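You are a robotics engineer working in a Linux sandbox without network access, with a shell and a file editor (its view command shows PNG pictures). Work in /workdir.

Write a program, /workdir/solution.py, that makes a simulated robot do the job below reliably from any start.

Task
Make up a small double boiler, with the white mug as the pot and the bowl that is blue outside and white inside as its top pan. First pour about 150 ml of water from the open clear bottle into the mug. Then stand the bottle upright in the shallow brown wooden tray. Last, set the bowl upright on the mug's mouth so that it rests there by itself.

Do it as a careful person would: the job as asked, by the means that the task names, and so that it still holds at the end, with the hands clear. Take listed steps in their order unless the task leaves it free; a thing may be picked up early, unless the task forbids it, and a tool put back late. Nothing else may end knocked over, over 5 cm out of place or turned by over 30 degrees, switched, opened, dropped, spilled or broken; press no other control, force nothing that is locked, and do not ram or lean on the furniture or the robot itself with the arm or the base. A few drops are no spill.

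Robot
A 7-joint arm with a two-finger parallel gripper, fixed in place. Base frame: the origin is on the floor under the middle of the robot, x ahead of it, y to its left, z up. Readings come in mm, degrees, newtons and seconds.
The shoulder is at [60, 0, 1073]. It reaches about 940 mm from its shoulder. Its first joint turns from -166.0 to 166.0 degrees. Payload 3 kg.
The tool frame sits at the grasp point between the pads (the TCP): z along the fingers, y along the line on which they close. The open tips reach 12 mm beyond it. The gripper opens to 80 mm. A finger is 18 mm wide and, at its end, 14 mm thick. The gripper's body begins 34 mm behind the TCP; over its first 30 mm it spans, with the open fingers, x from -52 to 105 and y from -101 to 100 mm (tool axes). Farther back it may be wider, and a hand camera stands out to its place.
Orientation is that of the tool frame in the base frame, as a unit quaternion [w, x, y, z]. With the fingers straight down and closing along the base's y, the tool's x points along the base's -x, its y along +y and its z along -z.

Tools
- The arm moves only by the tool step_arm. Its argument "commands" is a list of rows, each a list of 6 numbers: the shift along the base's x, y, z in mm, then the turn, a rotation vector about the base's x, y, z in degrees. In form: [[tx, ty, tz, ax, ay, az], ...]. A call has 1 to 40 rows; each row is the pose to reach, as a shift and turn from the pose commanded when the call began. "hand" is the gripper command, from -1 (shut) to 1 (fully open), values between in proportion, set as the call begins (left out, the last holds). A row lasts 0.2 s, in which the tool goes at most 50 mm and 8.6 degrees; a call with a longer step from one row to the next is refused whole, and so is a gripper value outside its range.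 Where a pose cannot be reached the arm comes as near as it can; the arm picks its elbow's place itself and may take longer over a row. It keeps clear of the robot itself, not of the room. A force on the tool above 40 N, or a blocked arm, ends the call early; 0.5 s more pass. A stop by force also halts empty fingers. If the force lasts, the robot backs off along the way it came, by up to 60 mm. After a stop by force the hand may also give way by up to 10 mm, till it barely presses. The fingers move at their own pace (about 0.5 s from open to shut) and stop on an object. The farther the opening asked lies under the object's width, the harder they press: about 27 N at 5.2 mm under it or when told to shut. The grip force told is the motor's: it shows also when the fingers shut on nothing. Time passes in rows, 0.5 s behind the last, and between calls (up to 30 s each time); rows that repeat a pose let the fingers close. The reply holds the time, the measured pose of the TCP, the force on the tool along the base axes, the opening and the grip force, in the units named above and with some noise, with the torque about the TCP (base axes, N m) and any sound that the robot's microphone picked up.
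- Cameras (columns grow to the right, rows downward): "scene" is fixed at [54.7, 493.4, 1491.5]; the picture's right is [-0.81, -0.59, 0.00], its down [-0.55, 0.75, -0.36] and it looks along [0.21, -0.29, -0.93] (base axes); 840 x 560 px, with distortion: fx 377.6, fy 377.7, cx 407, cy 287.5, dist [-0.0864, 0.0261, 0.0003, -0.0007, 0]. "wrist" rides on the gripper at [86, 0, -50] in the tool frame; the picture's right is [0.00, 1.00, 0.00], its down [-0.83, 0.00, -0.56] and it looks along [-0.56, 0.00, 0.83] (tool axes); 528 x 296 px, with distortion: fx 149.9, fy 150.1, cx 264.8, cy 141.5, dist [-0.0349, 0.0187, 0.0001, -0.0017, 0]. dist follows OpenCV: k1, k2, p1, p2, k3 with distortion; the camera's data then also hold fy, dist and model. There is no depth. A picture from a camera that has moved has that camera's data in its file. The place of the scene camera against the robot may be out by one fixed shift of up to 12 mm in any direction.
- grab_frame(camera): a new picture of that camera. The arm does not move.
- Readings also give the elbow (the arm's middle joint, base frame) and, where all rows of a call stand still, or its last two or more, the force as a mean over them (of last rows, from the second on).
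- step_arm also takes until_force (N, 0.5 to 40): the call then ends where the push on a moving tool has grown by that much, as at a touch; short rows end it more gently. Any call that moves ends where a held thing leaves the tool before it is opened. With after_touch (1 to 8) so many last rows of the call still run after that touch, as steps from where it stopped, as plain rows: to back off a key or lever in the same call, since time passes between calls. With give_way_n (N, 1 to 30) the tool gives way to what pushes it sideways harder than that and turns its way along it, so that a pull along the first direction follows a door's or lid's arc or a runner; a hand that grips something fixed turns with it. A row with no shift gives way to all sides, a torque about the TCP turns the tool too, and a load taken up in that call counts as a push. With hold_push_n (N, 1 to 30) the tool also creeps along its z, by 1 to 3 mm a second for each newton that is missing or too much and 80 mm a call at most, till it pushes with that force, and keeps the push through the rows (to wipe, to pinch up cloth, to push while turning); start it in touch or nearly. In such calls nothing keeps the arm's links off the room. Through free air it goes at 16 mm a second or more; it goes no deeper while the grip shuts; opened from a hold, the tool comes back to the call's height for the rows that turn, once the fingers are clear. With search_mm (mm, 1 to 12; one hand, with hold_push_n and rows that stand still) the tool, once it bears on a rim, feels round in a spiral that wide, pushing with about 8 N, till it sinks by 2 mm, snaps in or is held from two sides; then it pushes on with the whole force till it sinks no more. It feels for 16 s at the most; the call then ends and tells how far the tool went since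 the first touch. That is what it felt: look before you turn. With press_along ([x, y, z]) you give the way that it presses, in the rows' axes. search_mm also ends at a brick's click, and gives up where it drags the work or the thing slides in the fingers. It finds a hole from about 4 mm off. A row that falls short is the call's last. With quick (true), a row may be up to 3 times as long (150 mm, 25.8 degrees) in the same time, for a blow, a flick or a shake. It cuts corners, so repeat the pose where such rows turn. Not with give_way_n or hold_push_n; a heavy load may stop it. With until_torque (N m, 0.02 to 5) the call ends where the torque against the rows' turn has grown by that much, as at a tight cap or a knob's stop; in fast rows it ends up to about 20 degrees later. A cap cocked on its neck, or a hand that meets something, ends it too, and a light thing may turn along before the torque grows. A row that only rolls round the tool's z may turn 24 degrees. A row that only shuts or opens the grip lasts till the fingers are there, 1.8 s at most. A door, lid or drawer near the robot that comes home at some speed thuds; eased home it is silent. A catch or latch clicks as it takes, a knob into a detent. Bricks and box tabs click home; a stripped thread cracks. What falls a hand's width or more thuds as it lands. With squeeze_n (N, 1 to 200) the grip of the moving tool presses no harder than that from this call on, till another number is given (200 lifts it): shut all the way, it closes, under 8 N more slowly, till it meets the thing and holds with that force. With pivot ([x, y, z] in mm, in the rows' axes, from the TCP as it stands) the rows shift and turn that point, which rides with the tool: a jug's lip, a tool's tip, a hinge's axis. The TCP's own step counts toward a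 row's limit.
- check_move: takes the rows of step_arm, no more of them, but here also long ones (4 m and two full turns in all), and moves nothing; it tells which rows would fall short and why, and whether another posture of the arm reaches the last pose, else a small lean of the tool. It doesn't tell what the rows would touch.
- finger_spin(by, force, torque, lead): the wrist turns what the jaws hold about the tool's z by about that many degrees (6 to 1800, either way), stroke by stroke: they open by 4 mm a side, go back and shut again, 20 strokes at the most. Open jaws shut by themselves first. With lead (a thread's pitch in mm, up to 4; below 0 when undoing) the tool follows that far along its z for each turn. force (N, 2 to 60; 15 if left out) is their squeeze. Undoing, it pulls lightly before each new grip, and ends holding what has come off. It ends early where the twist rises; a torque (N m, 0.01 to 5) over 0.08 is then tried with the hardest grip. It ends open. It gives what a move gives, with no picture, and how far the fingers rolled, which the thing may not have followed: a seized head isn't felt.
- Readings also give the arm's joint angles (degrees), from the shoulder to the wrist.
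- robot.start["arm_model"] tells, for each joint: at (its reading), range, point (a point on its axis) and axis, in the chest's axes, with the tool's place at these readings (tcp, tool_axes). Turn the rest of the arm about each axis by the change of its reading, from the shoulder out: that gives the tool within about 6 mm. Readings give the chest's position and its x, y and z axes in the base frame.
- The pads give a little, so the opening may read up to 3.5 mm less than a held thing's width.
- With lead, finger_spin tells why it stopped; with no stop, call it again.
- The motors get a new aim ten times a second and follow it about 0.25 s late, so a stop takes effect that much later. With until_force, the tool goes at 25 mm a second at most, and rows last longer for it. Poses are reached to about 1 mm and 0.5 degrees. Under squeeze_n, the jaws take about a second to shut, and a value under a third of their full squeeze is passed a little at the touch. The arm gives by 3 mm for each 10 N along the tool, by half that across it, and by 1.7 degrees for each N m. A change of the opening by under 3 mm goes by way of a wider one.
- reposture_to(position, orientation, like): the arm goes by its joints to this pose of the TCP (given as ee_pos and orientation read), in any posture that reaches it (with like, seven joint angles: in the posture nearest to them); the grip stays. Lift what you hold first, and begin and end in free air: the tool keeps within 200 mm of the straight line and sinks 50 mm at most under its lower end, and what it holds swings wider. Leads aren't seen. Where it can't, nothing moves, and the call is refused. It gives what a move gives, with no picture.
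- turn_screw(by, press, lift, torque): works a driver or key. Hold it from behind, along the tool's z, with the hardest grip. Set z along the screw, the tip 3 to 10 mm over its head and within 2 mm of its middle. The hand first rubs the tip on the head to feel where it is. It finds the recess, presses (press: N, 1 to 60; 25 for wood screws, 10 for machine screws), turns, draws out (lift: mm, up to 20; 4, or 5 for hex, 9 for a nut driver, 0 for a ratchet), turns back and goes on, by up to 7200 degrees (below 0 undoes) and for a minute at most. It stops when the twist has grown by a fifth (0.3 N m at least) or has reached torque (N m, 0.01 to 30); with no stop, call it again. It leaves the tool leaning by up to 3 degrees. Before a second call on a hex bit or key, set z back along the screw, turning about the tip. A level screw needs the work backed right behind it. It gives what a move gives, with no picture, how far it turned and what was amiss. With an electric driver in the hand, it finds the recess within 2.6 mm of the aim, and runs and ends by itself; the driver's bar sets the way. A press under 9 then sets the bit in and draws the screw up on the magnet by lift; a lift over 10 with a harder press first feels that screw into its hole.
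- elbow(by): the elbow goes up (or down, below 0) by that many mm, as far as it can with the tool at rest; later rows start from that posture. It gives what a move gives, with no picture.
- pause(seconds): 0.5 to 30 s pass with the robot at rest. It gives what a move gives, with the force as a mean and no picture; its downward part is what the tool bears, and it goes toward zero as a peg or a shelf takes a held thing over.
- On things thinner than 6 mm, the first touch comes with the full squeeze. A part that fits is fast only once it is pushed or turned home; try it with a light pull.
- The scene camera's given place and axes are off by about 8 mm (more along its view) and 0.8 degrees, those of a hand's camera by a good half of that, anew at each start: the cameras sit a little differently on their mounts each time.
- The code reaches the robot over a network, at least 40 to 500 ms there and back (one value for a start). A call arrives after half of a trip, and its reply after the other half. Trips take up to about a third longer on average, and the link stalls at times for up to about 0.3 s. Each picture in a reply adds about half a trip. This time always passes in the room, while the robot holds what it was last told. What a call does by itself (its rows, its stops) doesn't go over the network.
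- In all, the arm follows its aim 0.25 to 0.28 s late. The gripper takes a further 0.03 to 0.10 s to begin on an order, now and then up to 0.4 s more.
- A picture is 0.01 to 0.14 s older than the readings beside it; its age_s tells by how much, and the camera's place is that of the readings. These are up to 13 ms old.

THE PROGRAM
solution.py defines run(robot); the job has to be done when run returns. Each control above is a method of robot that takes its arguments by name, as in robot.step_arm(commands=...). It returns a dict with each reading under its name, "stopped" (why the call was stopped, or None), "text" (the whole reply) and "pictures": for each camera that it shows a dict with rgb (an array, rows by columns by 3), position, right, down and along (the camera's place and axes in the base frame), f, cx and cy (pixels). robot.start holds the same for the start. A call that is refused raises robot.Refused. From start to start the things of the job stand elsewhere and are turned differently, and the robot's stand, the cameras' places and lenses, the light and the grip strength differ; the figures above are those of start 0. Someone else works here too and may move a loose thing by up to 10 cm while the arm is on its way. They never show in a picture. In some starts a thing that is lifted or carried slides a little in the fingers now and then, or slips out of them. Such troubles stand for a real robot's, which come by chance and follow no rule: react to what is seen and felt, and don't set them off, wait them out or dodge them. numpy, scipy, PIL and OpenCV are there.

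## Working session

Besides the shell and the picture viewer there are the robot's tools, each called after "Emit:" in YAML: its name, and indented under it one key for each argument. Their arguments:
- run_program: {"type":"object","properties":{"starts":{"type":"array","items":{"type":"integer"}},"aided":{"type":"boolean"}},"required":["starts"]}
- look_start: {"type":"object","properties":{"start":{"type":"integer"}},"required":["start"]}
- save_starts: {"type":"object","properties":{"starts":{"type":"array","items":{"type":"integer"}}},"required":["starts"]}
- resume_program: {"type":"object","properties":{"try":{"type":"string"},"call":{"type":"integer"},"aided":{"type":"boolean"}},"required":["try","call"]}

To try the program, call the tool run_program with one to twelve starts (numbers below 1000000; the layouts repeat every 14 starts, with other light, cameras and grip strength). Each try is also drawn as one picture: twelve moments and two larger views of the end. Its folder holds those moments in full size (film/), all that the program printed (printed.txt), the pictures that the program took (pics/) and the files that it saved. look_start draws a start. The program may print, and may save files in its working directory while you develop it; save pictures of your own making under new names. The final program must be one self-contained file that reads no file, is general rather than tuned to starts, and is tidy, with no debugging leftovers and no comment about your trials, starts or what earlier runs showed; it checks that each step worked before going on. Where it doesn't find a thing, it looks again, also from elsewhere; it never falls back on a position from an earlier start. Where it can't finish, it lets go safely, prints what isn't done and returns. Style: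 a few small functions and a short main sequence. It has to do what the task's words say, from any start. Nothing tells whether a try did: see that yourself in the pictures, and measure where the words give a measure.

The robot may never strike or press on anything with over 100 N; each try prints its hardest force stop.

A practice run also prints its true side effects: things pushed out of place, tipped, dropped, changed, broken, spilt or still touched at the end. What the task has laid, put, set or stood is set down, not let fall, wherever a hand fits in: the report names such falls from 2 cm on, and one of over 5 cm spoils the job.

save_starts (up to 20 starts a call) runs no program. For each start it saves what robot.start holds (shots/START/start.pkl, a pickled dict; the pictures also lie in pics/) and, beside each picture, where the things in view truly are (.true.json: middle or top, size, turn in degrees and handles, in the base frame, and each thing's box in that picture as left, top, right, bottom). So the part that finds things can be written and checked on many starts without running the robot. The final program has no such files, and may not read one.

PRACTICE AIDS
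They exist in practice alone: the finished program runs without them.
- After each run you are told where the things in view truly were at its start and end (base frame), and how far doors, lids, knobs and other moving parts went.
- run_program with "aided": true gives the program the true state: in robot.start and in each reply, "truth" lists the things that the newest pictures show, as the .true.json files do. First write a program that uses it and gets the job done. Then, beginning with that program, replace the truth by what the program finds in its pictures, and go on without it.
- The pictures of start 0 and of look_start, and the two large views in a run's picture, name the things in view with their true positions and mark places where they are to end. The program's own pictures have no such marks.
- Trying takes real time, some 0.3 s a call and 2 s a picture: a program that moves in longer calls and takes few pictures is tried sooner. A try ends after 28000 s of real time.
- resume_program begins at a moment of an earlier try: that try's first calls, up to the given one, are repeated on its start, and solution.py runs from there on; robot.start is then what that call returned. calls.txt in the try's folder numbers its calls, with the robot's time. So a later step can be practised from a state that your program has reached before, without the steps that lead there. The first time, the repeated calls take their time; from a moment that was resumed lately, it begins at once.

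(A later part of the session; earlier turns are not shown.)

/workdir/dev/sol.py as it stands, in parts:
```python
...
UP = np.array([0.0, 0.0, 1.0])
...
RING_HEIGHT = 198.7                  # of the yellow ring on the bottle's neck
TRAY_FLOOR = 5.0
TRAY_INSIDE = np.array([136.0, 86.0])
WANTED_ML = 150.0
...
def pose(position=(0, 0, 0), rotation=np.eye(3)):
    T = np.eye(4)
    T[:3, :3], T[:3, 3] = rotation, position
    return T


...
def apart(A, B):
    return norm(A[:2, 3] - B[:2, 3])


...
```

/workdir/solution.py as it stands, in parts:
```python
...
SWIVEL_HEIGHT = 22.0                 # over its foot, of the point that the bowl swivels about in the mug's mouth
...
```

```bash
cd /workdir/dev; sed -n 420,760p sol.py; cat wrap.py
```

```text
            if name != self.held and name not in passing:
                obstacles.append((*T[:2, 3], 88 if name == "tray" else RADIUS[name], T[2, 3] + HEIGHT[name]))
                obstacles += [(*moved(T, 58 * toward(0))[:2], 20, DESK + 88)] * (name == "mug")
        balls = HAND_BALLS
        if self.held:
            balls = np.r_[balls, np.c_[moved(self.grasp, BALLS[self.held][:, :3]), BALLS[self.held][:, 3]]]
        routes = [route(option) for option in options]
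        costs = self.planner.costs(self.reading["joint angles"], self.tool, routes, balls, np.array(obstacles))
        require(np.isfinite(costs.min()), "no free way was found")
        return options[costs.argmin()]

    def approach(self, name, options, route, looks, passing=()):
        """Take the best route toward a thing up to its last look, and start over if the thing has been moved.
        looks are indices into the route. Gives the option taken."""
        for _ in range(4):
            option, reached = self.plan(options, route, passing), 0
            way = route(option)
            for index in looks:
                self.move(*route(option)[reached:index + 1], pace=0.5 if reached else 1)
                view, reached = self.look(), index + 1
                self.check_grasp(view)
                shift = self.spot(name, view)
                if shift is None or shift > 20:
                    self.move(*way[index::-1])
                    require(shift is not None, f"the {name} isn't where it was")
                    break
            else:
                return option
        raise Trouble(f"the {name} keeps moving")

    def take(self, name, T, widths):
        """Shut the fingers on the thing that stands at T."""
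        self.set_fingers(0)
        require(widths[0] < self.reading["width"] < widths[1], f"the fingers missed the {name}")
        self.held, self.grasp, self.picked_at = name, inv(self.tool) @ T, (self.tool, T)

    def check_grasp(self, view):
        """Follow how the held thing has slid in the fingers, and blank it out of the view."""
        if self.held == "bottle":
            self.grasp = bottle_in_hand(self, view)
        elif self.held == "bowl":
            self.grasp = bowl_in_hand(self, view)
        if self.held:
            view.blank(moved(view.tool @ self.grasp, COVER[self.held]))

    def release(self):
        """Open gently and draw the hand back."""
        self.set_fingers(self.reading["width"] + 7)
        self.set_fingers(60 if self.held == "bowl" else 80)
        self.held = None
        self.move(drawn_back(self.tool, 75), pace=0.4)

    def put_back(self):
        """Lower the held thing onto the place that it was taken from."""
        def route(heading):
            down = self.holding_at(facing(self.things[self.held], heading))
            back = drawn_back(down, 75)
            return [at_cruise(self.tool), at_cruise(down), raised(down, 15), raised(back, 15), at_cruise(back)]
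        down = self.picked_at[0]
        if apart(self.tool, down) > 20:
            up, over, down, *_ = route(self.plan(range(0, 360, 15), route, passing=["tray", "mug"]))
            self.move(up, over, pace=0.6)
        self.move(raised(down, -25), pace=0.12, touch=2)

    def let_go(self):
        """Set down what the hand still holds, and bring the hand clear."""
        self.weigh(1)
        if self.held and self.reading["width"] > 1.5:
            self.put_back()
        if self.held or self.tool[2, 3] < CRUISE - 20:
            self.release()
            self.move(at_cruise(self.tool))


def survey(worker):
    """Sweep over the desk, calibrate the camera and find the things; a second, wider sweep if need be."""
    worker.set_fingers(80)
    missing = list(SHAPES)
    for azimuths, radius, height in ((range(0, 101, 25), 480, 1160), (range(140, -50, -30), 400, 1220)):
        views = []
        for azimuth in azimuths:
            worker.overlook(azimuth, radius, height)
            views.append(worker.look())
        shift = camera_shift(views)
        worker.mount = worker.mount + shift
        for view in views:
            view.eye = view.eye + shift @ view.axes
        worker.things = {}
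        for name in SHAPES:
            found = search(views, name, pose(AXIS + DESK * UP), 980, worker.others(name))
            if found is not None:
                worker.things[name] = found
        missing = [name for name in SHAPES if name not in worker.things]
        if not missing:
            return
    raise Trouble(f"the {missing[0]} wasn't found")


def look_over(worker, name):
    """Look at a thing from above, and survey the desk again if it isn't there."""
    for _ in range(2):
        if name in worker.things:
            T = worker.things[name]
            worker.overlook(bearing(T), np.clip(apart(T, pose(AXIS)) - 120, 400, 620), CRUISE + 20)
            view = worker.look()
            if worker.spot(name, view) is not None:
                return view
        survey(worker)
    raise Trouble(f"the {name} wasn't found")


# ---------------------------------------------------------------- the bottle

def ring_in_hand(view, grasp):
    """Where the held bottle's yellow ring is in the tool frame."""
    starts = [view.tool @ grasp @ pose(shift) for shift in box(range(-12, 13, 3), [0], range(-30, 9, 2))]
    score = contrast_of([view], RING_FRONT)
    best = refine(score, max(starts, key=score), [0, 1, 2])
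    require(fit([view], RING_FRONT, best) > 0.22, "the bottle has slipped in the hand")
    return moved(inv(view.tool) @ best, RING_HEIGHT * UP) * (1, 0, 1)      # the fingers keep it centred


def bottle_in_hand(worker, view):
    """The bottle's pose in the tool frame: it pivots about its middle, which creeps outward as it slides down."""
    require(worker.reading["width"] > 50, "the bottle has slipped in the hand")
    first = inv(worker.picked_at[0]) @ worker.picked_at[1]
    ahead, _, above = moved(inv(first), ring_in_hand(view, first)) - RING_HEIGHT * UP
    tilt = turn([0, 1, 0], np.degrees((ahead + 0.2 * above) / (RING_HEIGHT - HEIGHT["bottle"] / 2)))
    return first @ pose([ahead, 0, RING_HEIGHT + above], tilt) @ pose(-RING_HEIGHT * UP)


def pick_bottle(worker):
    """Take the bottle from the side, at the height that keeps its ring in the camera's sight."""
    for name in ("mug", "bottle"):
        view = look_over(worker, name)
    height = np.clip(RING_HEIGHT - 1 - moved(inv(view.tool), view.eye)[0], 104, 120)
    side_grip = pose([-4, 0, height], turn([0, 1, 0], 4) @ np.array([[0, 0, 1], [0, -1, 0], [1, 0, 0]]))

    def route(heading):
        grip = facing(worker.things["bottle"], heading) @ side_grip
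        hover = raised(drawn_back(grip, 125), 60)
        return [at_cruise(drawn_back(grip, 75)), hover, drawn_back(grip, 75), grip, raised(grip, 130)]
    heading = worker.approach("bottle", range(-100, 101, 10), route, looks=[1, 2], passing=["bottle"])
    *_, grip, lifted = route(heading)
    require(not worker.move(grip, pace=0.15, touch=4), "the fingers met something beside the bottle")
    worker.take("bottle", facing(worker.things["bottle"], heading), widths=(52, 68))
    ring = moved(worker.tool, ring_in_hand(worker.look(), worker.grasp))
    stood = pose(ring - RING_HEIGHT * UP, worker.picked_at[1][:3, :3])
    worker.grasp, worker.picked_at = inv(worker.tool) @ stood, (worker.tool, stood)
    worker.move(lifted, pace=0.5)
    worker.check_grasp(worker.look())


def tilted_over(T, heading, aside, tilt):
    """The bottle's pose as it tilts toward the thing at T; its lip comes down to the mug's mouth on the way."""
    upright = facing(T, heading)
    way = upright[:3, :3] @ toward(aside)
    stages = [0, 40, 45, 60, 72, 85]
    lip = (T[:3, 3] - way * np.interp(tilt, stages, [70, 35, 26, 12, 12, 12])
           + UP * np.interp(tilt, stages, [350, 310, 225, 178, 146, 125]))
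    return pose(lip, turn(np.cross(UP, way), tilt)) @ pose(-13 * way - HEIGHT["bottle"] * UP, upright[:3, :3])


def mouth_shows(view, mug):
    """Whether no desk shows where the mug's mouth should be."""
    return np.mean(view.sample("pale", view.project(moved(mug, MOUTH))[None]) < 0.5) < 0.1


def pour_water(worker):
    """Tilt the bottle over the mug bit by bit till it has become lighter by the water wanted."""
    pick_bottle(worker)
    if worker.full_weight is None:
        worker.full_weight = worker.weigh(20)

    def poured(seconds):
        return (worker.full_weight - worker.weigh(seconds)) * ML_PER_NEWTON

    def at(option, *tilts):
        return [worker.holding_at(tilted_over(worker.things["mug"], *option, tilt)) for tilt in tilts]
    options = [(heading, aside) for heading in range(-120, 136, 15) for aside in (-55, 55)]
    option = worker.approach("mug", options, lambda o: at(o, 0, 40, 45, 60, 72, 88, 45, 0), looks=[1, 2])
    try:
        for tilt in (60, 72):
            worker.move(*at(option, tilt), pace=0.4)
            view = worker.look()
            worker.check_grasp(view)
            require(mouth_shows(view, worker.things["mug"]), "the mug isn't under the bottle")
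        tilt, amount = 76, poured(6)
        while amount < WANTED_ML - 8:        # the rest runs out as the bottle is weighed and tilted back
            tilt += np.clip((WANTED_ML - 20 - amount) / 40, 0.3, 2)
            require(tilt < 105, "the bottle gives no more water")
            worker.move(*at(option, tilt), pace=0.17)
            amount = poured(6)
    finally:
        now = lean(worker.tool @ worker.grasp)
        worker.move(*at(option, *[t for t in (72, 60, 45, 40) if t < now], 0), pace=0.7)
    worker.check_grasp(worker.look())
    amount = poured(15)
    require(amount > WANTED_ML - 25, "too little water was poured")
    print(f"Poured {amount:.0f} ml.")


def stand_bottle(worker):
    """Set the bottle down in the middle of the tray and see that it stands there."""
    if not worker.held:
        look_over(worker, "tray")
        pick_bottle(worker)

    def route(option):
        tray = worker.things["tray"]
        down = worker.holding_at(raised(facing(tray, option[0]), TRAY_FLOOR))
        peek = worker.holding_at(tilted_over(tray, *option, 40))
        return [peek, raised(down, 130), raised(down, 30), down, drawn_back(down, 75), at_cruise(drawn_back(down, 75))]
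    options = [(heading, aside) for heading in range(-100, 101, 10) for aside in (-70, 70)]
    option = worker.approach("tray", options, route, looks=[0], passing=["tray"])
    worker.move(*route(option)[1:3], pace=0.7)
    worker.check_grasp(worker.look())
    _, _, above, down, *_ = route(option)
    worker.move(above)
    touched = worker.move(raised(down, -12), pace=0.06, touch=2)
    require(touched and abs(worker.tool[2, 3] - down[2, 3]) < 6, "the bottle didn't meet the tray's floor")
    worker.things["bottle"] = raised(worker.things["tray"], TRAY_FLOOR)
    worker.release()
    stands = worker.spot("bottle", worker.look()) is not None
    worker.move(at_cruise(worker.tool))
    look_over(worker, "tray")
    offset = moved(inv(worker.things["tray"]), worker.things["bottle"][:3, 3])[:2]
    require(stands and all(abs(offset) < TRAY_INSIDE / 2 - 24), "the bottle doesn't stand in the tray")


# ---------------------------------------------------------------- the bowl

def rim_grip(side, hand):
    """The tool's pose on the bowl's rim, in the bowl's frame, with either finger (hand is 1 or -1) inside."""
    rotation = turn([0, 1, 0], 20) @ np.array([[0, hand, 0], [hand, 0, 0], [0, 0, -1]])
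    return pose(rotation=turn(UP, side)) @ pose([68.5, 0, 47.3], rotation)


def bowl_in_hand(worker, view):
    """The bowl's pose in the tool frame, if it still lies about as it was taken."""
    seen = fit_bowl(view, view.tool @ worker.grasp, view.tool)
    first = view.tool @ inv(worker.picked_at[0]) @ worker.picked_at[1]
    require(fit([view], BOWL_EDGES, seen) > 0.25 and lean(inv(first) @ seen) < 12, "the bowl has slipped in the hand")
    return inv(view.tool) @ seen


def pinch_rim(worker, side, hand):
    """Slide the open fingers over the bowl's rim and shut them."""
    bowl = facing(worker.things["bowl"], side)
    grip = bowl @ rim_grip(0, hand)
    worker.move(drawn_back(grip, 45), pace=0.5)
    require(not worker.move(grip, pace=0.15, touch=4), "the fingers met something beside the bowl's rim")
    worker.take("bowl", bowl, widths=(5, 18))


def pick_bowl(worker):
    """Pinch the bowl's rim on the side toward the robot, and lift it. Tells which finger is inside."""
    if worker.things["bowl"][2, 3] < DESK + 50:      # else it hides the mug
        look_over(worker, "mug")
    look_over(worker, "bowl")
    worker.set_fingers(48)

    def route(option):
        grip = facing(worker.things["bowl"], 0) @ rim_grip(*option)
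        near = drawn_back(grip, 67)
        return [at_cruise(near), raised(near, 100), near, grip, raised(grip, 140)]
    options = [(side, hand) for side in range(75, 286, 15) for hand in (1, -1)]
    side, hand = worker.approach("bowl", options, route, looks=[1, 2], passing=["bowl"])
    pinch_rim(worker, side, hand)
    worker.move(raised(worker.tool, 140), pace=0.5)
    require(worker.weigh(2) > 2, "the bowl didn't come along")
    worker.check_grasp(worker.look())
    return hand


def leave_bowl(worker):
    """Let go of the bowl on the mug and see that its foot is in the mouth. Tells how far it leans."""
    left_at = worker.things["bowl"] = worker.tool @ worker.grasp
    worker.release()
    view = worker.look()
    bowl = fit_bowl(view, left_at, left_at)
    require(fit([view], BOWL_EDGES, bowl) > 0.33, "the bowl doesn't show on the mug")
    worker.things["bowl"] = bowl
    require(apart(bowl @ pose(22 * UP), worker.things["mug"]) < 9, "the bowl's foot missed the mug's mouth")
    return lean(bowl)


def level_bowl(worker, side, hand):
    """Swivel the leaning bowl upright. The more it leans, the farther its foot has to go; and as the pinch gives,
    the hand rises a little more than that."""
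    pinch_rim(worker, side, hand)
    bowl = worker.tool @ worker.grasp
    upright = tilted(bowl, 14 + 1.3 * lean(bowl), np.degrees(np.cross(bowl[:3, 2], UP)))
    worker.move(worker.holding_at(tilted(upright, 50, -1.5 * upright[:3, 1])), pace=0.1)


def seat_bowl(worker):
    """Set the bowl in the mug's mouth, and right it till it rests level."""
    hand = pick_bowl(worker)

    def route(side):
        seat = worker.holding_at(raised(facing(worker.things["mug"], side), HEIGHT["mug"]))
        return [raised(seat, 60), raised(seat, 30), raised(seat, 7), seat, drawn_back(seat, 75), raised(drawn_back(seat, 75), 100)]
    side = worker.approach("mug", range(0, 360, 15), route, looks=[0, 1], passing=["mug"])
    _, _, above, seat, *_ = route(side)
    require(not worker.move(above, pace=0.1, touch=2), "the bowl met something above the mug")
    require(worker.move(raised(seat, -10), pace=0.03, touch=2), "the bowl didn't meet the mug")
    for _ in range(7):
        if leave_bowl(worker) < 4.5:
            return worker.move(at_cruise(worker.tool))
        level_bowl(worker, side, hand)
    raise Trouble("the bowl doesn't rest level on the mug")


# ---------------------------------------------------------------- the job

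def attempt(worker, step):
    """Do a step; after a mishap, let go safely and try again."""
    for _ in range(8):
        try:
            return step(worker)
        except (Trouble, worker.robot.Refused) as mishap:
            print(f"{step.__name__}: {mishap}")
            worker.let_go()
    raise Trouble("too many mishaps")


def run(robot):
    worker = Worker(robot)
    to_do = [survey, pour_water, stand_bottle, seat_bowl]
    try:
        while to_do:
            attempt(worker, to_do[0])
            to_do.pop(0)
        print("The double boiler is made up.")
    except (Trouble, robot.Refused) as mishap:
        print(f"Stopped: {mishap}. Not done: {', '.join(step.__name__ for step in to_do)}.")

# ======== development wrapper
import pickle, traceback
np.set_printoptions(precision=1, suppress=True, linewidth=200)
LOG=[]; TRUTH={}
def _truth(tr):
    for t in tr or []:
        k={'water bottle':'bottle','mug':'mug','bowl':'bowl','piece tray':'tray'}.get(t['name'])
        if k: TRUTH[k]=t
def _true_foot(k):
    t=TRUTH[k]; p=np.array(t.get('centre',t.get('top'))[:2])
    return p-17.8*toward(t['yaw'])[:2] if k=='mug' else p
def _look(self):
    g=self.robot.grab_frame(camera='wrist'); _truth(g.get('truth'))
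    tag='/'.join(f.name for f in traceback.extract_stack()[-4:-1])
    LOG.append(dict(tag=tag,pic=g['pictures']['wrist'],cam='wrist',tool=self.tool,width=self.reading['width'],truth=dict(TRUTH),L={k:np.r_[_true_foot(k),740] for k in TRUTH},mount=self.mount,held=self.held,grasp=self.grasp,things=dict(self.things),time=self.reading['time']))
    return View(g['pictures']['wrist'],self.tool,self.reading['width'],self.mount)
Worker.look=_look
_search=search
def search(views,name,around,reach,others):
    T=_search(views,name,around,reach,others)
    print(f'  [{len(LOG)-1}] {name}',None if T is None else f'{T[:3,3]} yaw {np.degrees(np.arctan2(T[1,0],T[0,0])):.0f} fit {fit(views,SHAPES[name],T):.2f}'+(f' err {T[:2,3]-_true_foot(name)}' if name in TRUTH else ''))
    return T
_costs=Planner.costs
def _c(self,*a):
    c=_costs(self,*a); print('  plan cost',round(c.min()),'of',np.isfinite(c).sum()) if np.isfinite(c.min()) else print('  plan NONE',a[0]); return c
Planner.costs=_c
_plan=Worker.plan
def _p(self,*a,**k):
    o=_plan(self,*a,**k); print('  option',o,'t',self.reading['time']); return o
Worker.plan=_p
_cg=Worker.check_grasp
def _g(self,view):
    _cg(self,view)
    if self.held:
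        T=view.tool@self.grasp; c=moved(T,UP*HEIGHT[self.held]/2); t=TRUTH.get(self.held)
        print(f'  [{len(LOG)-1}] in hand',moved(inv(view.tool),c),f'lean {lean(T):.1f} width',self.reading['width'],*(('err',c-t['centre'],'true',t['tilt']) if t else ()))
Worker.check_grasp=_g
_w=Worker.weigh
def _wg(self,s):
    w=_w(self,s); print(f'  weigh {s} {w:.2f}', f'{(self.full_weight-w)*102:.0f} ml at {lean(self.tool@self.grasp):.1f}' if self.held=='bottle' and self.full_weight else ''); return w
Worker.weigh=_wg
_ms=mouth_shows
def mouth_shows(view,mug):
    x=view.sample('pale',view.project(moved(mug,MOUTH))[None]); print(f'  mouth wood {np.mean(x<0.5):.2f} min {np.nanmin(np.r_[x[0],9]):.2f} seen {np.isfinite(x).mean():.2f}'); return _ms(view,mug)
_fb=fit_bowl
def fit_bowl(view,guess,pivot):
    T=_fb(view,guess,pivot); t=TRUTH.get('bowl'); print(f'      [{len(LOG)-1}] bowl fit {fit([view],BOWL_EDGES,T):.2f} foot {T[:3,3]} lean {lean(T):.1f}',*(('true',t['centre'],t['tilt']) if t else ())); return T
_mv=Worker.move
def _m(self,*g,**k):
    r=_mv(self,*g,**k)
    if r: print(f'  touch at {self.tool[2,3]-g[-1][2,3]:.1f} over goal')
    return r
Worker.move=_m
_run=run
def run(robot):
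    _truth(robot.start.get('truth'))
    try: _run(robot)
    except Exception: traceback.print_exc(file=__import__('sys').stdout)
    finally:
        print('FINAL',{k:(t.get('centre'),t.get('tilt')) for k,t in TRUTH.items()}); pickle.dump(LOG,open('log.pkl','wb')); print(' '*1500)
```

```bash
cd /workdir/dev; python - <<'E'
s=open('sol.py').read()
s=s.replace("""TRAY_FLOOR = 5.0
""","""SWIVEL_HEIGHT = 22.0                 # the point of the bowl's axis that stays over the mug's middle as it leans
TRAY_FLOOR = 5.0
""")
s=s.replace("""apart(bowl @ pose(22 * UP), worker""","""apart(bowl @ pose(SWIVEL_HEIGHT * UP), worker""")
open('sol.py','w').write(s)
E
python -m pyflakes sol.py 2>&1 | head; awk 'length>125' sol.py | wc -l; cat sol.py wrap.py > ../solution.py; (timeout 500 python mock.py 2>&1 | tail -20)
```

```text
python3.13: No module named pyflakes
1
 7:  85/6 80 | 352/9 (105, -55) |Poured 149 ml.
 1626/6 (20, 70) | 517/4 (240, 1) | 18/10 240 |   minz 71 t 178 cpu 5.3

 8:  25/12 90 | 284/12 (-105, 55) |Poured 149 ml.
 1249/21 (-100, -70) | 495/12 (120, 1) | 16/18 60 |   minz 71 t 177 cpu 5.5

 9:  39/6 30 | 453/6 (105, -55) |Poured 149 ml.
 1253/18 (70, 70) | 573/6 (225, 1) | 15/14 255 |   minz 71 t 179 cpu 6.5

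 10:  26/9 80 | 316/9 (120, -55) |Poured 149 ml.
 1256/20 (80, 70) | 489/12 (120, 1) | 13/23 90 |   minz 71 t 173 cpu 6.1

 11:  28/7 60 | 382/8 (120, -55) |Poured 149 ml.
 1249/18 (100, 70) | 515/9 (120, 1) | 14/20 90 |   minz 71 t 175 cpu 6.3

 12:  26/7 80 | 316/10 (105, -55) |Poured 149 ml.
 1248/23 (100, 70) | 489/12 (120, 1) | 13/23 90 |   minz 71 t 173 cpu 6.3

 13:  27/8 70 | 336/7 (120, -55) |Poured 149 ml.
 1389/6 (20, 70) | 899/4 (240, 1) | 18/13 240 |   minz 71 t 180 cpu 6.7
```

Emit:
run_program:
  starts: [24,25,27,6,10,11]
  aided: true

```text
start 24: the program ran to its end; ended at 360 s after 134 calls; force stops 0; side effects: none; picture: runs/018_start24/film.png
truly, at the start (base frame, mm): water bottle middle [602.0, 410.0, 846.0], turned -111.0 degrees; mug middle [418.0, 480.0, 787.0], turned 0.0 degrees; piece tray top [52.0, 406.0, 745.0], turned 96.0 degrees; bowl middle [470.0, 680.0, 774.0], turned 0.0 degrees
truly, at the end (base frame, mm): water bottle middle [51.0, 408.0, 851.0], turned -53.0 degrees; mug middle [419.0, 481.0, 787.0], turned -1.0 degrees; bowl middle [401.0, 481.0, 867.0], turned -29.0 degrees; lid middle [280.0, 750.0, 746.0], turned 0.0 degrees
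truly, parts that move: kitchen scale tare button slides from 0 (shut) to 2 (open) mm: -0 at the start, -0 to -0 on the way, -0 at the end; work light switch turns from -10 (shut) to 10 (open) degrees: 10 at the start, 10 to 10 on the way, 10 at the end; top desk pedestal drawer slides from 0 (shut) to 455 (open) mm: 0 at the start, 0 to 0 on the way, 0 at the end; clock clear key slides from 0 (shut) to 2 (open) mm: -0 at the start, -0 to -0 on the way, -0 at the end; clock rocker turns from -6 (shut) to 6 (open) degrees: 6 at the start, 6 to 6 on the way, 6 at the end; clock battery lid turns from 0 (shut) to 110 (open) degrees: -0 at the start, -0 to -0 on the way, -0 at the end; clock minutes key slides from 0 (shut) to 2 (open) mm: -0 at the start, -0 to -0 on the way, -0 at the end; clock start key slides from 0 (shut) to 2 (open) mm: -0 at the start, -0 to -0 on the way, -0 at the end
e [472.0, 683.0, 915.0] 0
  [36] in hand [ -2.  -60.9  34.7] lean 0.7 width 11.4 err [0.4 1.  0.2] true 0
  plan cost 13 of 23
  option 90 t 305.1
      [37] bowl fit 0.32 foot [393.2 482.  892.6] lean 0.7 true [394.0, 480.0, 926.0] 1
  [37] in hand [ -2.8 -59.2  35.7] lean 0.7 width 11.3 err [-0.4  2.   0.6] true 1
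  [37] mug [397.7 480.7 740. ] yaw 60 fit 0.64 err [-2.5  0.7]
      [38] bowl fit 0.32 foot [400.3 479.2 864.5] lean 0.3 true [399.0, 478.0, 899.0] 1
  [38] in hand [ -2.7 -60.3  36.5] lean 0.3 width 11.3 err [ 1.4  1.3 -0.5] true 1
  [38] mug [398.1 480.2 740. ] yaw 60 fit 0.60 err [-2.1  0.2]
  touch at 10.2 over goal
      [39] bowl fit 0.46 foot [397.7 478.4 832.8] lean 10.4 true [401.0, 482.0, 867.0] 10
      [40] bowl fit 0.44 foot [400.6 481.7 833.2] lean 1.5 true [401.0, 481.0, 867.0] 2
The double boiler is made up.
FINAL {'bottle': ([51.0, 408.0, 851.0], 0), 'mug': ([419.0, 481.0, 787.0], 0), 'tray': ([52.0, 406.0, 751.0], 0), 'bowl': ([401.0, 481.0, 867.0], 2)}

start 25: the program ran to its end; ended at 309 s after 100 calls; force stops 0; side effects: none; picture: runs/018_start25/film.png
truly, at the start (base frame, mm): water bottle middle [861.0, 38.0, 846.0], turned 41.0 degrees; mug middle [670.0, 150.0, 787.0], turned -45.0 degrees; piece tray top [385.0, 456.0, 745.0], turned -95.0 degrees; bowl middle [848.0, 255.0, 774.0], turned -45.0 degrees
truly, at the end (base frame, mm): water bottle middle [383.0, 460.0, 851.0], turned 138.0 degrees; mug middle [671.0, 150.0, 787.0], turned -44.0 degrees; bowl middle [658.0, 162.0, 867.0], turned -75.0 degrees; lid middle [764.0, 439.0, 746.0], turned -45.0 degrees
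truly, parts that move: work light switch turns from -10 (shut) to 10 (open) degrees: 10 at the start, 10 to 10 on the way, 10 at the end; kitchen scale tare button slides from 0 (shut) to 2 (open) mm: -0 at the start, -0 to -0 on the way, -0 at the end; clock clear key slides from 0 (shut) to 2 (open) mm: -0 at the start, -0 to -0 on the way, -0 at the end; clock minutes key slides from 0 (shut) to 2 (open) mm: -0 at the start, -0 to -0 on the way, -0 at the end; clock start key slides from 0 (shut) to 2 (open) mm: -0 at the start, -0 to -0 on the way, -0 at the end; clock rocker turns from -6 (shut) to 6 (open) degrees: 6 at the start, 6 to 6 on the way, 6 at the end; clock battery lid turns from 0 (shut) to 110 (open) degrees: -0 at the start, -0 to -0 on the way, -0 at the end
.4 true [850.0, 254.0, 912.0] 0
  [24] in hand [ -0.  -60.7  37.2] lean 0.4 width 11.5 err [0.8 0.7 0.2] true 0
  plan cost 14 of 20
  option 90 t 256.0
      [25] bowl fit 0.34 foot [659.7 161.2 895.2] lean 0.7 true [658.0, 161.0, 929.0] 0
  [25] in hand [ -0.2 -60.9  37.3] lean 0.7 width 11.5 err [1.4 0.1 0.2] true 0
  [25] mug [657.7 162.9 740. ] yaw -80 fit 0.62 err [0.3 0.3]
      [26] bowl fit 0.33 foot [658.6 164.2 865.4] lean 0.4 true [657.0, 163.0, 899.0] 1
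  [26] in hand [ -0.2 -60.7  37.1] lean 0.4 width 11.5 err [1.7 1.  0.4] true 1
  [26] mug [657.3 163.3 740. ] yaw 20 fit 0.57 err [-0.1  0.8]
  touch at 9.3 over goal
      [27] bowl fit 0.46 foot [656.1 160.9 833.5] lean 10.2 true [659.0, 164.0, 867.0] 11
      [28] bowl fit 0.44 foot [658.7 162.5 833.6] lean 1.9 true [658.0, 162.0, 867.0] 2
The double boiler is made up.
FINAL {'bottle': ([383.0, 460.0, 851.0], 0), 'mug': ([671.0, 150.0, 787.0], 0), 'tray': ([385.0, 456.0, 751.0], 0), 'bowl': ([658.0, 162.0, 867.0], 2)}

start 27: the program ran to its end; ended at 398 s after 120 calls; force stops 0; side effects: none; picture: runs/018_start27/film.png
truly, at the start (base frame, mm): water bottle middle [679.0, 452.0, 846.0], turned -79.0 degrees; mug middle [418.0, 530.0, 787.0], turned 0.0 degrees; piece tray top [224.0, 602.0, 745.0], turned -174.0 degrees; bowl middle [470.0, 730.0, 774.0], turned 0.0 degrees
truly, at the end (base frame, mm): water bottle middle [223.0, 615.0, 851.0], turned -90.0 degrees; mug middle [418.0, 530.0, 787.0], turned 0.0 degrees; piece tray top [224.0, 602.0, 745.0], turned -174.0 degrees; bowl middle [400.0, 530.0, 867.0], turned -12.0 degrees
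truly, parts that move: work light switch turns from -10 (shut) to 10 (open) degrees: 10 at the start, 10 to 10 on the way, 10 at the end; top desk pedestal drawer slides from 0 (shut) to 455 (open) mm: 0 at the start, 0 to 0 on the way, 0 at the end; kitchen scale tare button slides from 0 (shut) to 2 (open) mm: -0 at the start, -0 to -0 on the way, -0 at the end; clock start key slides from 0 (shut) to 2 (open) mm: -0 at the start, -0 to -0 on the way, -0 at the end; clock minutes key slides from 0 (shut) to 2 (open) mm: -0 at the start, -0 to -0 on the way, -0 at the end; clock clear key slides from 0 (shut) to 2 (open) mm: -0 at the start, -0 to -0 on the way, -0 at the end; clock rocker turns from -6 (shut) to 6 (open) degrees: 6 at the start, 6 to 6 on the way, 6 at the end; clock battery lid turns from 0 (shut) to 110 (open) degrees: -0 at the start, -0 to -0 on the way, -0 at the end
0.3  0.1] true 1
  plan cost 19 of 13
  option 240 t 319.9
      [25] bowl fit 0.48 foot [398.4 527.8 893.8] lean 0.5 true [399.0, 528.0, 928.0] 1
  [25] in hand [  0.1 -60.9  36.1] lean 0.5 width 11.3 err [-0.8 -0.1 -0.2] true 1
  [25] mug [402.1 529.  740. ] yaw 0 fit 0.51 err [ 1.9 -1. ]
      [26] bowl fit 0.48 foot [401.9 529.1 866.2] lean 0.4 true [403.0, 529.0, 901.0] 1
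  [26] in hand [ -0.5 -61.   36.1] lean 0.4 width 11.4 err [-0.9  0.2 -0.8] true 1
  [26] mug [402.4 528.5 740. ] yaw 0 fit 0.44 err [ 2.2 -1.5]
  touch at 9.9 over goal
      [27] bowl fit 0.48 foot [404.7 527.4 833.1] lean 9.7 true [398.0, 531.0, 866.0] 10
      [28] bowl fit 0.48 foot [404.7 533.3 833.5] lean 12.8 true [398.0, 529.0, 867.0] 12
      [29] bowl fit 0.47 foot [400.4 528.7 833.5] lean 0.9 true [400.0, 530.0, 867.0] 2
The double boiler is made up.
FINAL {'bottle': ([223.0, 615.0, 851.0], 0), 'mug': ([418.0, 530.0, 787.0], 0), 'tray': ([224.0, 602.0, 751.0], 0), 'bowl': ([400.0, 530.0, 867.0], 2)}

start 6: the program ran to its end; ended at 335 s after 100 calls; force stops 0; side effects: none; picture: runs/018_start6/film.png
truly, at the start (base frame, mm): water bottle middle [618.0, 578.0, 846.0], turned -177.0 degrees; mug middle [418.0, 480.0, 787.0], turned 0.0 degrees; piece tray top [6.0, 403.0, 745.0], turned -87.0 degrees; bowl middle [470.0, 680.0, 774.0], turned 0.0 degrees; piece tray middle [6.0, 403.0, 751.0], turned -87.0 degrees; chess rook middle [-98.0, 704.0, 795.0], turned -1.0 degrees; chess pawn middle [-129.0, 704.0, 793.0], turned -8.0 degrees; chess knight middle [-97.0, 732.0, 798.0], turned 30.0 degrees; chess pawn middle [-129.0, 728.0, 793.0], turned -50.0 degrees; chess bishop middle [-100.0, 757.0, 798.0], turned 86.0 degrees; chess pawn middle [-129.0, 756.0, 793.0], turned 55.0 degrees; chess king middle [-99.0, 785.0, 803.0], turned 42.0 degrees; chess pawn middle [-270.0, 701.0, 793.0], turned 38.0 degrees; chess rook middle [-298.0, 696.0, 795.0], turned 0.0 degrees; chess queen middle [-98.0, 814.0, 801.0], turned 59.0 degrees; chess knight middle [-247.0, 756.0, 798.0], turned 12.0 degrees
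truly, at the end (base frame, mm): water bottle middle [8.0, 405.0, 851.0], turned -108.0 degrees; bowl middle [401.0, 480.0, 867.0], turned -26.0 degrees; lid middle [280.0, 750.0, 746.0], turned 0.0 degrees
truly, parts that move: kitchen scale tare button slides from 0 (shut) to 2 (open) mm: -0 at the start, -0 to -0 on the way, -0 at the end; work light switch turns from -10 (shut) to 10 (open) degrees: 10 at the start, 10 to 10 on the way, 10 at the end; clock rocker turns from -6 (shut) to 6 (open) degrees: 6 at the start, 6 to 6 on the way, 6 at the end; clock battery lid turns from 0 (shut) to 110 (open) degrees: -0 at the start, -0 to -0 on the way, -0 at the end; clock minutes key slides from 0 (shut) to 2 (open) mm: -0 at the start, -0 to -0 on the way, -0 at the end; clock clear key slides from 0 (shut) to 2 (open) mm: -0 at the start, -0 to -0 on the way, -0 at the end; clock start key slides from 0 (shut) to 2 (open) mm: -0 at the start, -0 to -0 on the way, -0 at the end
.9 true [469.0, 684.0, 903.0] 11
  [24] in hand [ -2.8 -54.3  44.8] lean 9.9 width 11.9 err [1.  1.2 1. ] true 11
  plan cost 14 of 19
  option 90 t 274.0
      [25] bowl fit 0.32 foot [403.2 476.5 894.3] lean 0.7 true [401.0, 475.0, 927.0] 1
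  [25] in hand [ -3.2 -54.1  45.7] lean 0.7 width 11.9 err [2.1 1.1 1.3] true 1
  [25] mug [401.6 478.6 740. ] yaw 60 fit 0.62 err [ 1.4 -1.4]
      [26] bowl fit 0.32 foot [402.8 478.4 863.7] lean 0.2 true [400.0, 477.0, 897.0] 1
  [26] in hand [ -3.3 -55.   45.9] lean 0.2 width 11.9 err [2.7 1.3 0.7] true 1
  [26] mug [400.2 479.5 740. ] yaw 60 fit 0.61 err [ 0.  -0.5]
  touch at 10.5 over goal
      [27] bowl fit 0.44 foot [398.3 479.2 835.2] lean 10.3 true [402.0, 481.0, 867.0] 10
      [28] bowl fit 0.44 foot [402.7 479.2 834.2] lean 1.1 true [401.0, 480.0, 867.0] 1
The double boiler is made up.
FINAL {'bottle': ([8.0, 405.0, 851.0], 0), 'mug': ([419.0, 480.0, 787.0], 0), 'tray': ([6.0, 403.0, 751.0], 0), 'bowl': ([401.0, 480.0, 867.0], 1)}

start 10: the program ran to its end; ended at 284 s after 98 calls; force stops 0; side effects: none; picture: runs/018_start10/film.png
truly, at the start (base frame, mm): water bottle middle [602.0, 410.0, 846.0], turned -111.0 degrees; mug middle [418.0, 480.0, 787.0], turned 0.0 degrees; piece tray top [52.0, 406.0, 745.0], turned 96.0 degrees; bowl middle [470.0, 680.0, 774.0], turned 0.0 degrees; piece tray middle [52.0, 406.0, 751.0], turned 96.0 degrees
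truly, at the end (base frame, mm): water bottle middle [52.0, 408.0, 851.0], turned -54.0 degrees; bowl middle [401.0, 480.0, 867.0], turned -26.0 degrees; lid middle [280.0, 750.0, 746.0], turned 0.0 degrees
truly, parts that move: kitchen scale tare button slides from 0 (shut) to 2 (open) mm: -0 at the start, -0 to -0 on the way, -0 at the end; work light switch turns from -10 (shut) to 10 (open) degrees: 10 at the start, 10 to 10 on the way, 10 at the end; top desk pedestal drawer slides from 0 (shut) to 455 (open) mm: 0 at the start, 0 to 0 on the way, 0 at the end; clock rocker turns from -6 (shut) to 6 (open) degrees: 6 at the start, 6 to 6 on the way, 6 at the end; clock battery lid turns from 0 (shut) to 110 (open) degrees: -0 at the start, -0 to -0 on the way, -0 at the end; clock minutes key slides from 0 (shut) to 2 (open) mm: -0 at the start, -0 to -0 on the way, -0 at the end; clock clear key slides from 0 (shut) to 2 (open) mm: -0 at the start, -0 to -0 on the way, -0 at the end; clock start key slides from 0 (shut) to 2 (open) mm: -0 at the start, -0 to -0 on the way, -0 at the end
an 2.0 true [473.0, 683.0, 913.0] 2
  [24] in hand [ -3.7 -61.3  36.7] lean 2.0 width 10.6 err [0.  2.5 0.8] true 2
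  plan cost 13 of 23
  option 90 t 234.3
      [25] bowl fit 0.34 foot [403.2 482.  894.4] lean 0.5 true [402.0, 480.0, 928.0] 1
  [25] in hand [ -4.1 -60.9  37.1] lean 0.5 width 10.6 err [1.4 1.7 0.4] true 1
  [25] mug [401.4 481.  740. ] yaw 60 fit 0.62 err [1.2 1. ]
      [26] bowl fit 0.34 foot [399.9 481.3 864. ] lean 0.2 true [399.0, 480.0, 898.0] 0
  [26] in hand [ -3.7 -60.8  37.2] lean 0.2 width 10.6 err [ 1.   1.3 -0. ] true 0
  [26] mug [401.3 481.1 740. ] yaw 60 fit 0.58 err [1.1 1.1]
  touch at 9.1 over goal
      [27] bowl fit 0.47 foot [401.8 480.  834.2] lean 5.1 true [400.0, 482.0, 867.0] 5
      [28] bowl fit 0.46 foot [401.  481.3 834.4] lean 1.2 true [401.0, 480.0, 867.0] 1
The double boiler is made up.
FINAL {'bottle': ([52.0, 408.0, 851.0], 0), 'mug': ([418.0, 480.0, 787.0], 0), 'tray': ([52.0, 406.0, 751.0], 0), 'bowl': ([401.0, 480.0, 867.0], 1)}

start 11: the program ran to its end; ended at 345 s after 118 calls; force stops 0; side effects: none; picture: runs/018_start11/film.png
truly, at the start (base frame, mm): water bottle middle [861.0, 37.0, 846.0], turned 41.0 degrees; mug middle [670.0, 150.0, 787.0], turned -45.0 degrees; piece tray top [385.0, 456.0, 745.0], turned -96.0 degrees; bowl middle [849.0, 255.0, 774.0], turned -45.0 degrees
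truly, at the end (base frame, mm): water bottle middle [384.0, 459.0, 851.0], turned 134.0 degrees; mug middle [670.0, 149.0, 787.0], turned -46.0 degrees; bowl middle [658.0, 162.0, 867.0], turned -78.0 degrees; lid middle [764.0, 438.0, 746.0], turned -45.0 degrees
truly, parts that move: work light switch turns from -10 (shut) to 10 (open) degrees: 10 at the start, 10 to 10 on the way, 10 at the end; kitchen scale tare button slides from 0 (shut) to 2 (open) mm: -0 at the start, -0 to -0 on the way, -0 at the end; clock clear key slides from 0 (shut) to 2 (open) mm: -0 at the start, -0 to -0 on the way, -0 at the end; clock minutes key slides from 0 (shut) to 2 (open) mm: -0 at the start, -0 to -0 on the way, -0 at the end; clock start key slides from 0 (shut) to 2 (open) mm: -0 at the start, -0 to -0 on the way, -0 at the end; clock rocker turns from -6 (shut) to 6 (open) degrees: 6 at the start, 6 to 6 on the way, 6 at the end; clock battery lid turns from 0 (shut) to 110 (open) degrees: -0 at the start, -0 to -0 on the way, -0 at the end
 [657.4 159.2 894.6] lean 0.7 true [656.0, 159.0, 929.0] 1
  [25] in hand [ -0.2 -61.2  36.3] lean 0.7 width 11.1 err [ 1.   0.1 -0.4] true 1
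  [25] mug [656.7 161.8 740. ] yaw 20 fit 0.65 err [-0.7 -0.8]
      [26] bowl fit 0.33 foot [656.2 162.3 865.8] lean 0.5 true [655.0, 161.0, 900.0] 0
  [26] in hand [ -0.5 -60.5  36. ] lean 0.5 width 11.1 err [ 1.2  1.  -0.2] true 0
  [26] mug [656.5 162.7 740. ] yaw 20 fit 0.60 err [-0.9  0.1]
  touch at 10.1 over goal
      [27] bowl fit 0.48 foot [654.4 162.6 833.5] lean 8.9 true [660.0, 163.0, 867.0] 9
      [28] bowl fit 0.48 foot [656.4 160.7 833.4] lean 5.2 true [659.0, 163.0, 867.0] 4
      [29] bowl fit 0.49 foot [656.  161.2 834.4] lean 6.5 true [659.0, 163.0, 867.0] 6
      [30] bowl fit 0.46 foot [657.2 162.7 834.4] lean 1.5 true [658.0, 162.0, 867.0] 1
The double boiler is made up.
FINAL {'bottle': ([384.0, 459.0, 851.0], 0), 'mug': ([670.0, 149.0, 787.0], 0), 'tray': ([385.0, 456.0, 751.0], 0), 'bowl': ([658.0, 162.0, 867.0], 1)}
```

```bash
cd /workdir; for s in 24 25 27 6 10 11; do echo == $s; grep -E "^(Poured|pour_water|stand_bottle|seat_bowl|survey|Stopped)" runs/018_start$s/printed.txt; done; grep -E "ml at" runs/018_start24/printed.txt | tail -22
```

```text
== 24
pour_water: the bottle has slipped in the hand
pour_water: the bottle has slipped in the hand
Poured 144 ml.
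== 25
Poured 144 ml.
== 27
Poured 166 ml.
== 6
Poured 153 ml.
== 10
Poured 148 ml.
== 11
Poured 159 ml.
  weigh 6 4.19 -10 ml at 70.8
  weigh 6 3.89 20 ml at 78.0
  weigh 6 3.53 57 ml at 80.0
  weigh 6 3.09 102 ml at 82.2
  weigh 6 3.06 105 ml at 82.3
  weigh 6 2.73 139 ml at 83.2
  weigh 6 2.69 143 ml at 83.3
  weigh 15 2.68 144 ml at 2.5
```

View /workdir/runs/018_start27/film.png

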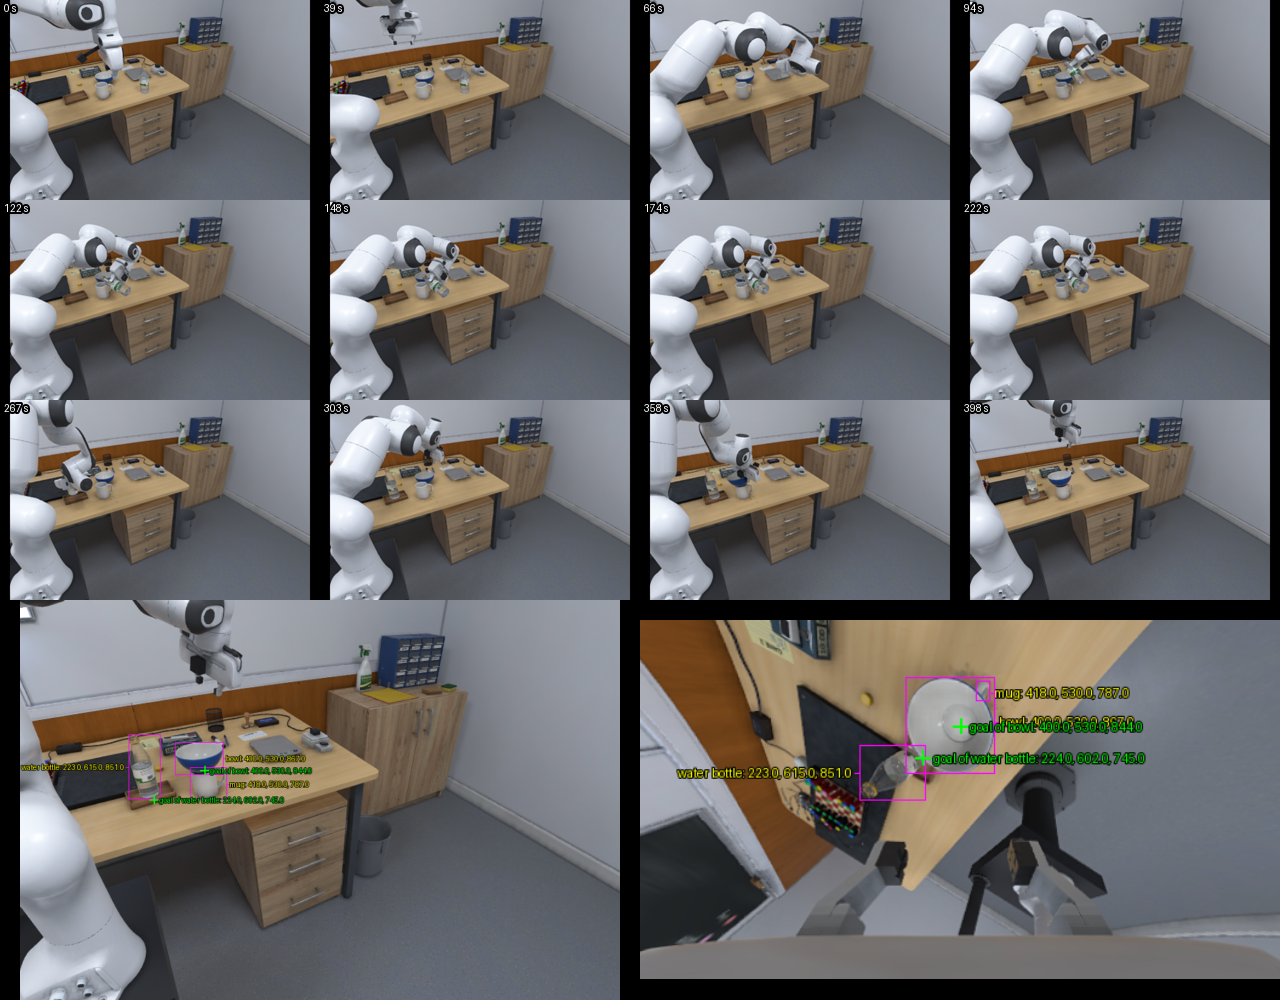

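```bash
cd /workdir; echo 27; sed -n 1,200p runs/018_start27/printed.txt | grep -vE "bowl" | cut -c1-170 | sed -n 6,70p; echo 24;  sed -n 1,200p runs/018_start24/printed.txt | grep -vE "bowl" | cut -c1-170 | sed -n 6,62p
```

```text
27
  plan cost 27 of 8
  option 70 t 42.0
  [7] bottle [678.5 452.7 740. ] yaw 0 fit 0.48 err [-0.5  0.7]
  [8] bottle [679.1 452.1 740. ] yaw 0 fit 0.54 err [0.1 0.1]
  [10] in hand [-6.3 -0.1  3.4] lean 1.4 width 61.2 err [ 0.1 -0.7  0.5] true 2
  weigh 20 4.19 
  plan cost 352 of 7
  option (120, -55) t 88.1
  [11] in hand [-7.9 -0.1  3.8] lean 41.4 width 60.5 err [ 1.6 -0.2  1.1] true 41
  [11] mug [398.5 529.8 740. ] yaw 0 fit 0.59 err [-1.7 -0.2]
  [12] in hand [-7.8 -0.1  3.8] lean 45.2 width 60.5 err [ 1.8 -0.5  1. ] true 44
  [12] mug [399.  529.9 740. ] yaw 0 fit 0.58 err [-1.2 -0.1]
  [13] in hand [-8.1 -0.1  3.9] lean 59.8 width 60.5 err [ 1.9 -0.1  1.2] true 59
  mouth wood 0.00 min 1.00 seen 0.91
  [14] in hand [-8.4 -0.1  3.9] lean 72.3 width 60.5 err [ 1.8 -0.3  1.1] true 71
  mouth wood 0.00 min 1.00 seen 0.38
  weigh 6 4.12 7 ml at 72.2
  weigh 6 4.14 5 ml at 77.9
  weigh 6 3.96 23 ml at 79.9
  weigh 6 4.00 19 ml at 82.2
  weigh 6 4.06 13 ml at 84.0
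  weigh 6 3.89 31 ml at 85.8
  weigh 6 3.99 20 ml at 88.1
  weigh 6 3.60 60 ml at 90.2
  weigh 6 3.29 92 ml at 91.8
  weigh 6 2.91 131 ml at 92.6
  weigh 6 3.02 119 ml at 92.9
  weigh 6 2.83 139 ml at 93.4
  weigh 6 2.89 133 ml at 93.5
  weigh 6 2.84 138 ml at 93.7
  weigh 6 2.67 155 ml at 94.6
  [15] in hand [-12.2  -0.1   5.1] lean 10.3 width 59.8 err [ 3.3 -1.4 -4.2] true 14
  weigh 15 2.56 166 ml at 10.3
Poured 166 ml.
  plan cost 1314 of 14
  option (30, 70) t 253.2
  [16] in hand [-14.3  -0.1   5.7] lean 39.5 width 59.6 err [ 1.8 -4.2 -2.2] true 39
  [16] tray [223.6 603.1 740. ] yaw 6 fit 0.56 err [-0.4  1.1]
  [17] in hand [-16.3  -0.1   6.1] lean 1.7 width 59.5 err [ 0.9 -4.4 -4.9] true 2
  touch at 8.4 over goal
  [18] bottle [223.3 614.7 745. ] yaw 6 fit 0.42 err [ 0.3 -0.3]
  [19] tray [223.6 598.7 740. ] yaw 4 fit 0.54 err [-0.4 -3.3]
  [20] mug [398.7 526.7 740. ] yaw 0 fit 0.65 err [-1.5 -3.3]
  plan cost 547 of 4
  option (240, 1) t 295.3
  weigh 2 3.30 
  [24] in hand [ -0.2 -61.1  35.3] lean 1.0 width 11.3 err [-1.2 -0.3  0.1] true 1
  plan cost 19 of 13
  option 240 t 319.9
  [25] in hand [  0.1 -60.9  36.1] lean 0.5 width 11.3 err [-0.8 -0.1 -0.2] true 1
  [25] mug [402.1 529.  740. ] yaw 0 fit 0.51 err [ 1.9 -1. ]
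  [26] in hand [ -0.5 -61.   36.1] lean 0.4 width 11.4 err [-0.9  0.2 -0.8] true 1
  [26] mug [402.4 528.5 740. ] yaw 0 fit 0.44 err [ 2.2 -1.5]
  touch at 9.9 over goal
The double boiler is made up.
                                                                                                                                                                          
24
  plan cost 26 of 9
  option 80 t 36.9
  [7] bottle [602.  410.2 740. ] yaw 0 fit 0.49 err [0.  0.2]
  [8] bottle [602.1 409.2 740. ] yaw 0 fit 0.53 err [ 0.1 -0.8]
pour_water: the bottle has slipped in the hand
  weigh 1 4.23 
  touch at 78.1 over goal
  [11] mug [397.7 480.1 740. ] yaw 0 fit 0.68 err [-2.5  0.1]
  [12] bottle [595.5 406.8 740. ] yaw 0 fit 0.37 err [-4.5 -1.2]
  plan cost 26 of 9
  option 80 t 77.9
  [13] bottle [600.2 408.  740. ] yaw 0 fit 0.48 err [0.2 0. ]
  [14] bottle [600.  407.4 740. ] yaw 0 fit 0.52 err [-0.  -0.6]
pour_water: the bottle has slipped in the hand
  weigh 1 4.18 
  touch at 88.8 over goal
  [17] mug [397.5 480.4 740. ] yaw 0 fit 0.68 err [-2.7  0.4]
  [18] bottle [594.  408.6 740. ] yaw 0 fit 0.37 err [-5.  -2.4]
  plan cost 26 of 9
  option 80 t 117.8
  [19] bottle [598.8 410.2 740. ] yaw 0 fit 0.49 err [-0.2 -0.8]
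  [20] bottle [598.4 409.9 740. ] yaw 0 fit 0.53 err [-0.6 -1.1]
  [22] in hand [-13.8  -0.4   7.2] lean 0.5 width 58.7 err [-1.1  1.2 -0.7] true 1
  weigh 20 4.09 
  plan cost 351 of 9
  option (105, -55) t 159.4
  [23] in hand [-13.   -0.4   7. ] lean 40.3 width 58.7 err [-1.   0.3 -0.5] true 41
  [23] mug [399.9 481.1 740. ] yaw 0 fit 0.57 err [-0.3  1.1]
  [24] in hand [-13.3  -0.4   7. ] lean 44.9 width 58.7 err [-1.3  0.  -1. ] true 45
  [24] mug [400.  480.1 740. ] yaw 0 fit 0.54 err [-0.2  0.1]
  [25] in hand [-13.6  -0.4   7.1] lean 60.1 width 58.7 err [-1.4 -0.6 -1.1] true 61
  mouth wood 0.00 min 1.00 seen 0.75
  [26] in hand [-12.5  -0.4   6.8] lean 70.9 width 58.7 err [-1.1  0.  -0.5] true 73
  mouth wood 0.00 min 1.00 seen 0.25
  weigh 6 4.19 -10 ml at 70.8
  weigh 6 3.89 20 ml at 78.0
  weigh 6 3.53 57 ml at 80.0
  weigh 6 3.09 102 ml at 82.2
  weigh 6 3.06 105 ml at 82.3
  weigh 6 2.73 139 ml at 83.2
  weigh 6 2.69 143 ml at 83.3
  [27] in hand [-13.8  -0.4   7.2] lean 2.4 width 58.2 err [-2.   0.1 -0.7] true 3
  weigh 15 2.68 144 ml at 2.5
Poured 144 ml.
  plan cost 1252 of 21
  option (80, 70) t 250.9
  [28] in hand [-14.8  -0.4   7.4] lean 40.4 width 58.5 err [-0.6  1.2 -1.8] true 40
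  [28] tray [ 48.8 407.8 740. ] yaw 96 fit 0.60 err [-3.2  1.8]
  [29] in hand [-17.4  -0.4   8.2] lean 1.0 width 58.5 err [-1.6 -0.6  0.4] true 2
  touch at 12.3 over goal
  [30] bottle [ 52.4 408.1 745. ] yaw 96 fit 0.47 err [1.4 0.1]
  [31] tray [ 50.4 404.6 740. ] yaw 96 fit 0.47 err [-1.6 -1.4]
  [32] mug [397.3 480.1 740. ] yaw 0 fit 0.68 err [-2.9  0.1]
  plan cost 489 of 12
  option (120, 1) t 286.6
  weigh 2 3.30 
  [36] in hand [ -2.  -60.9  34.7] lean 0.7 width 11.4 err [0.4 1.  0.2] true 0
```

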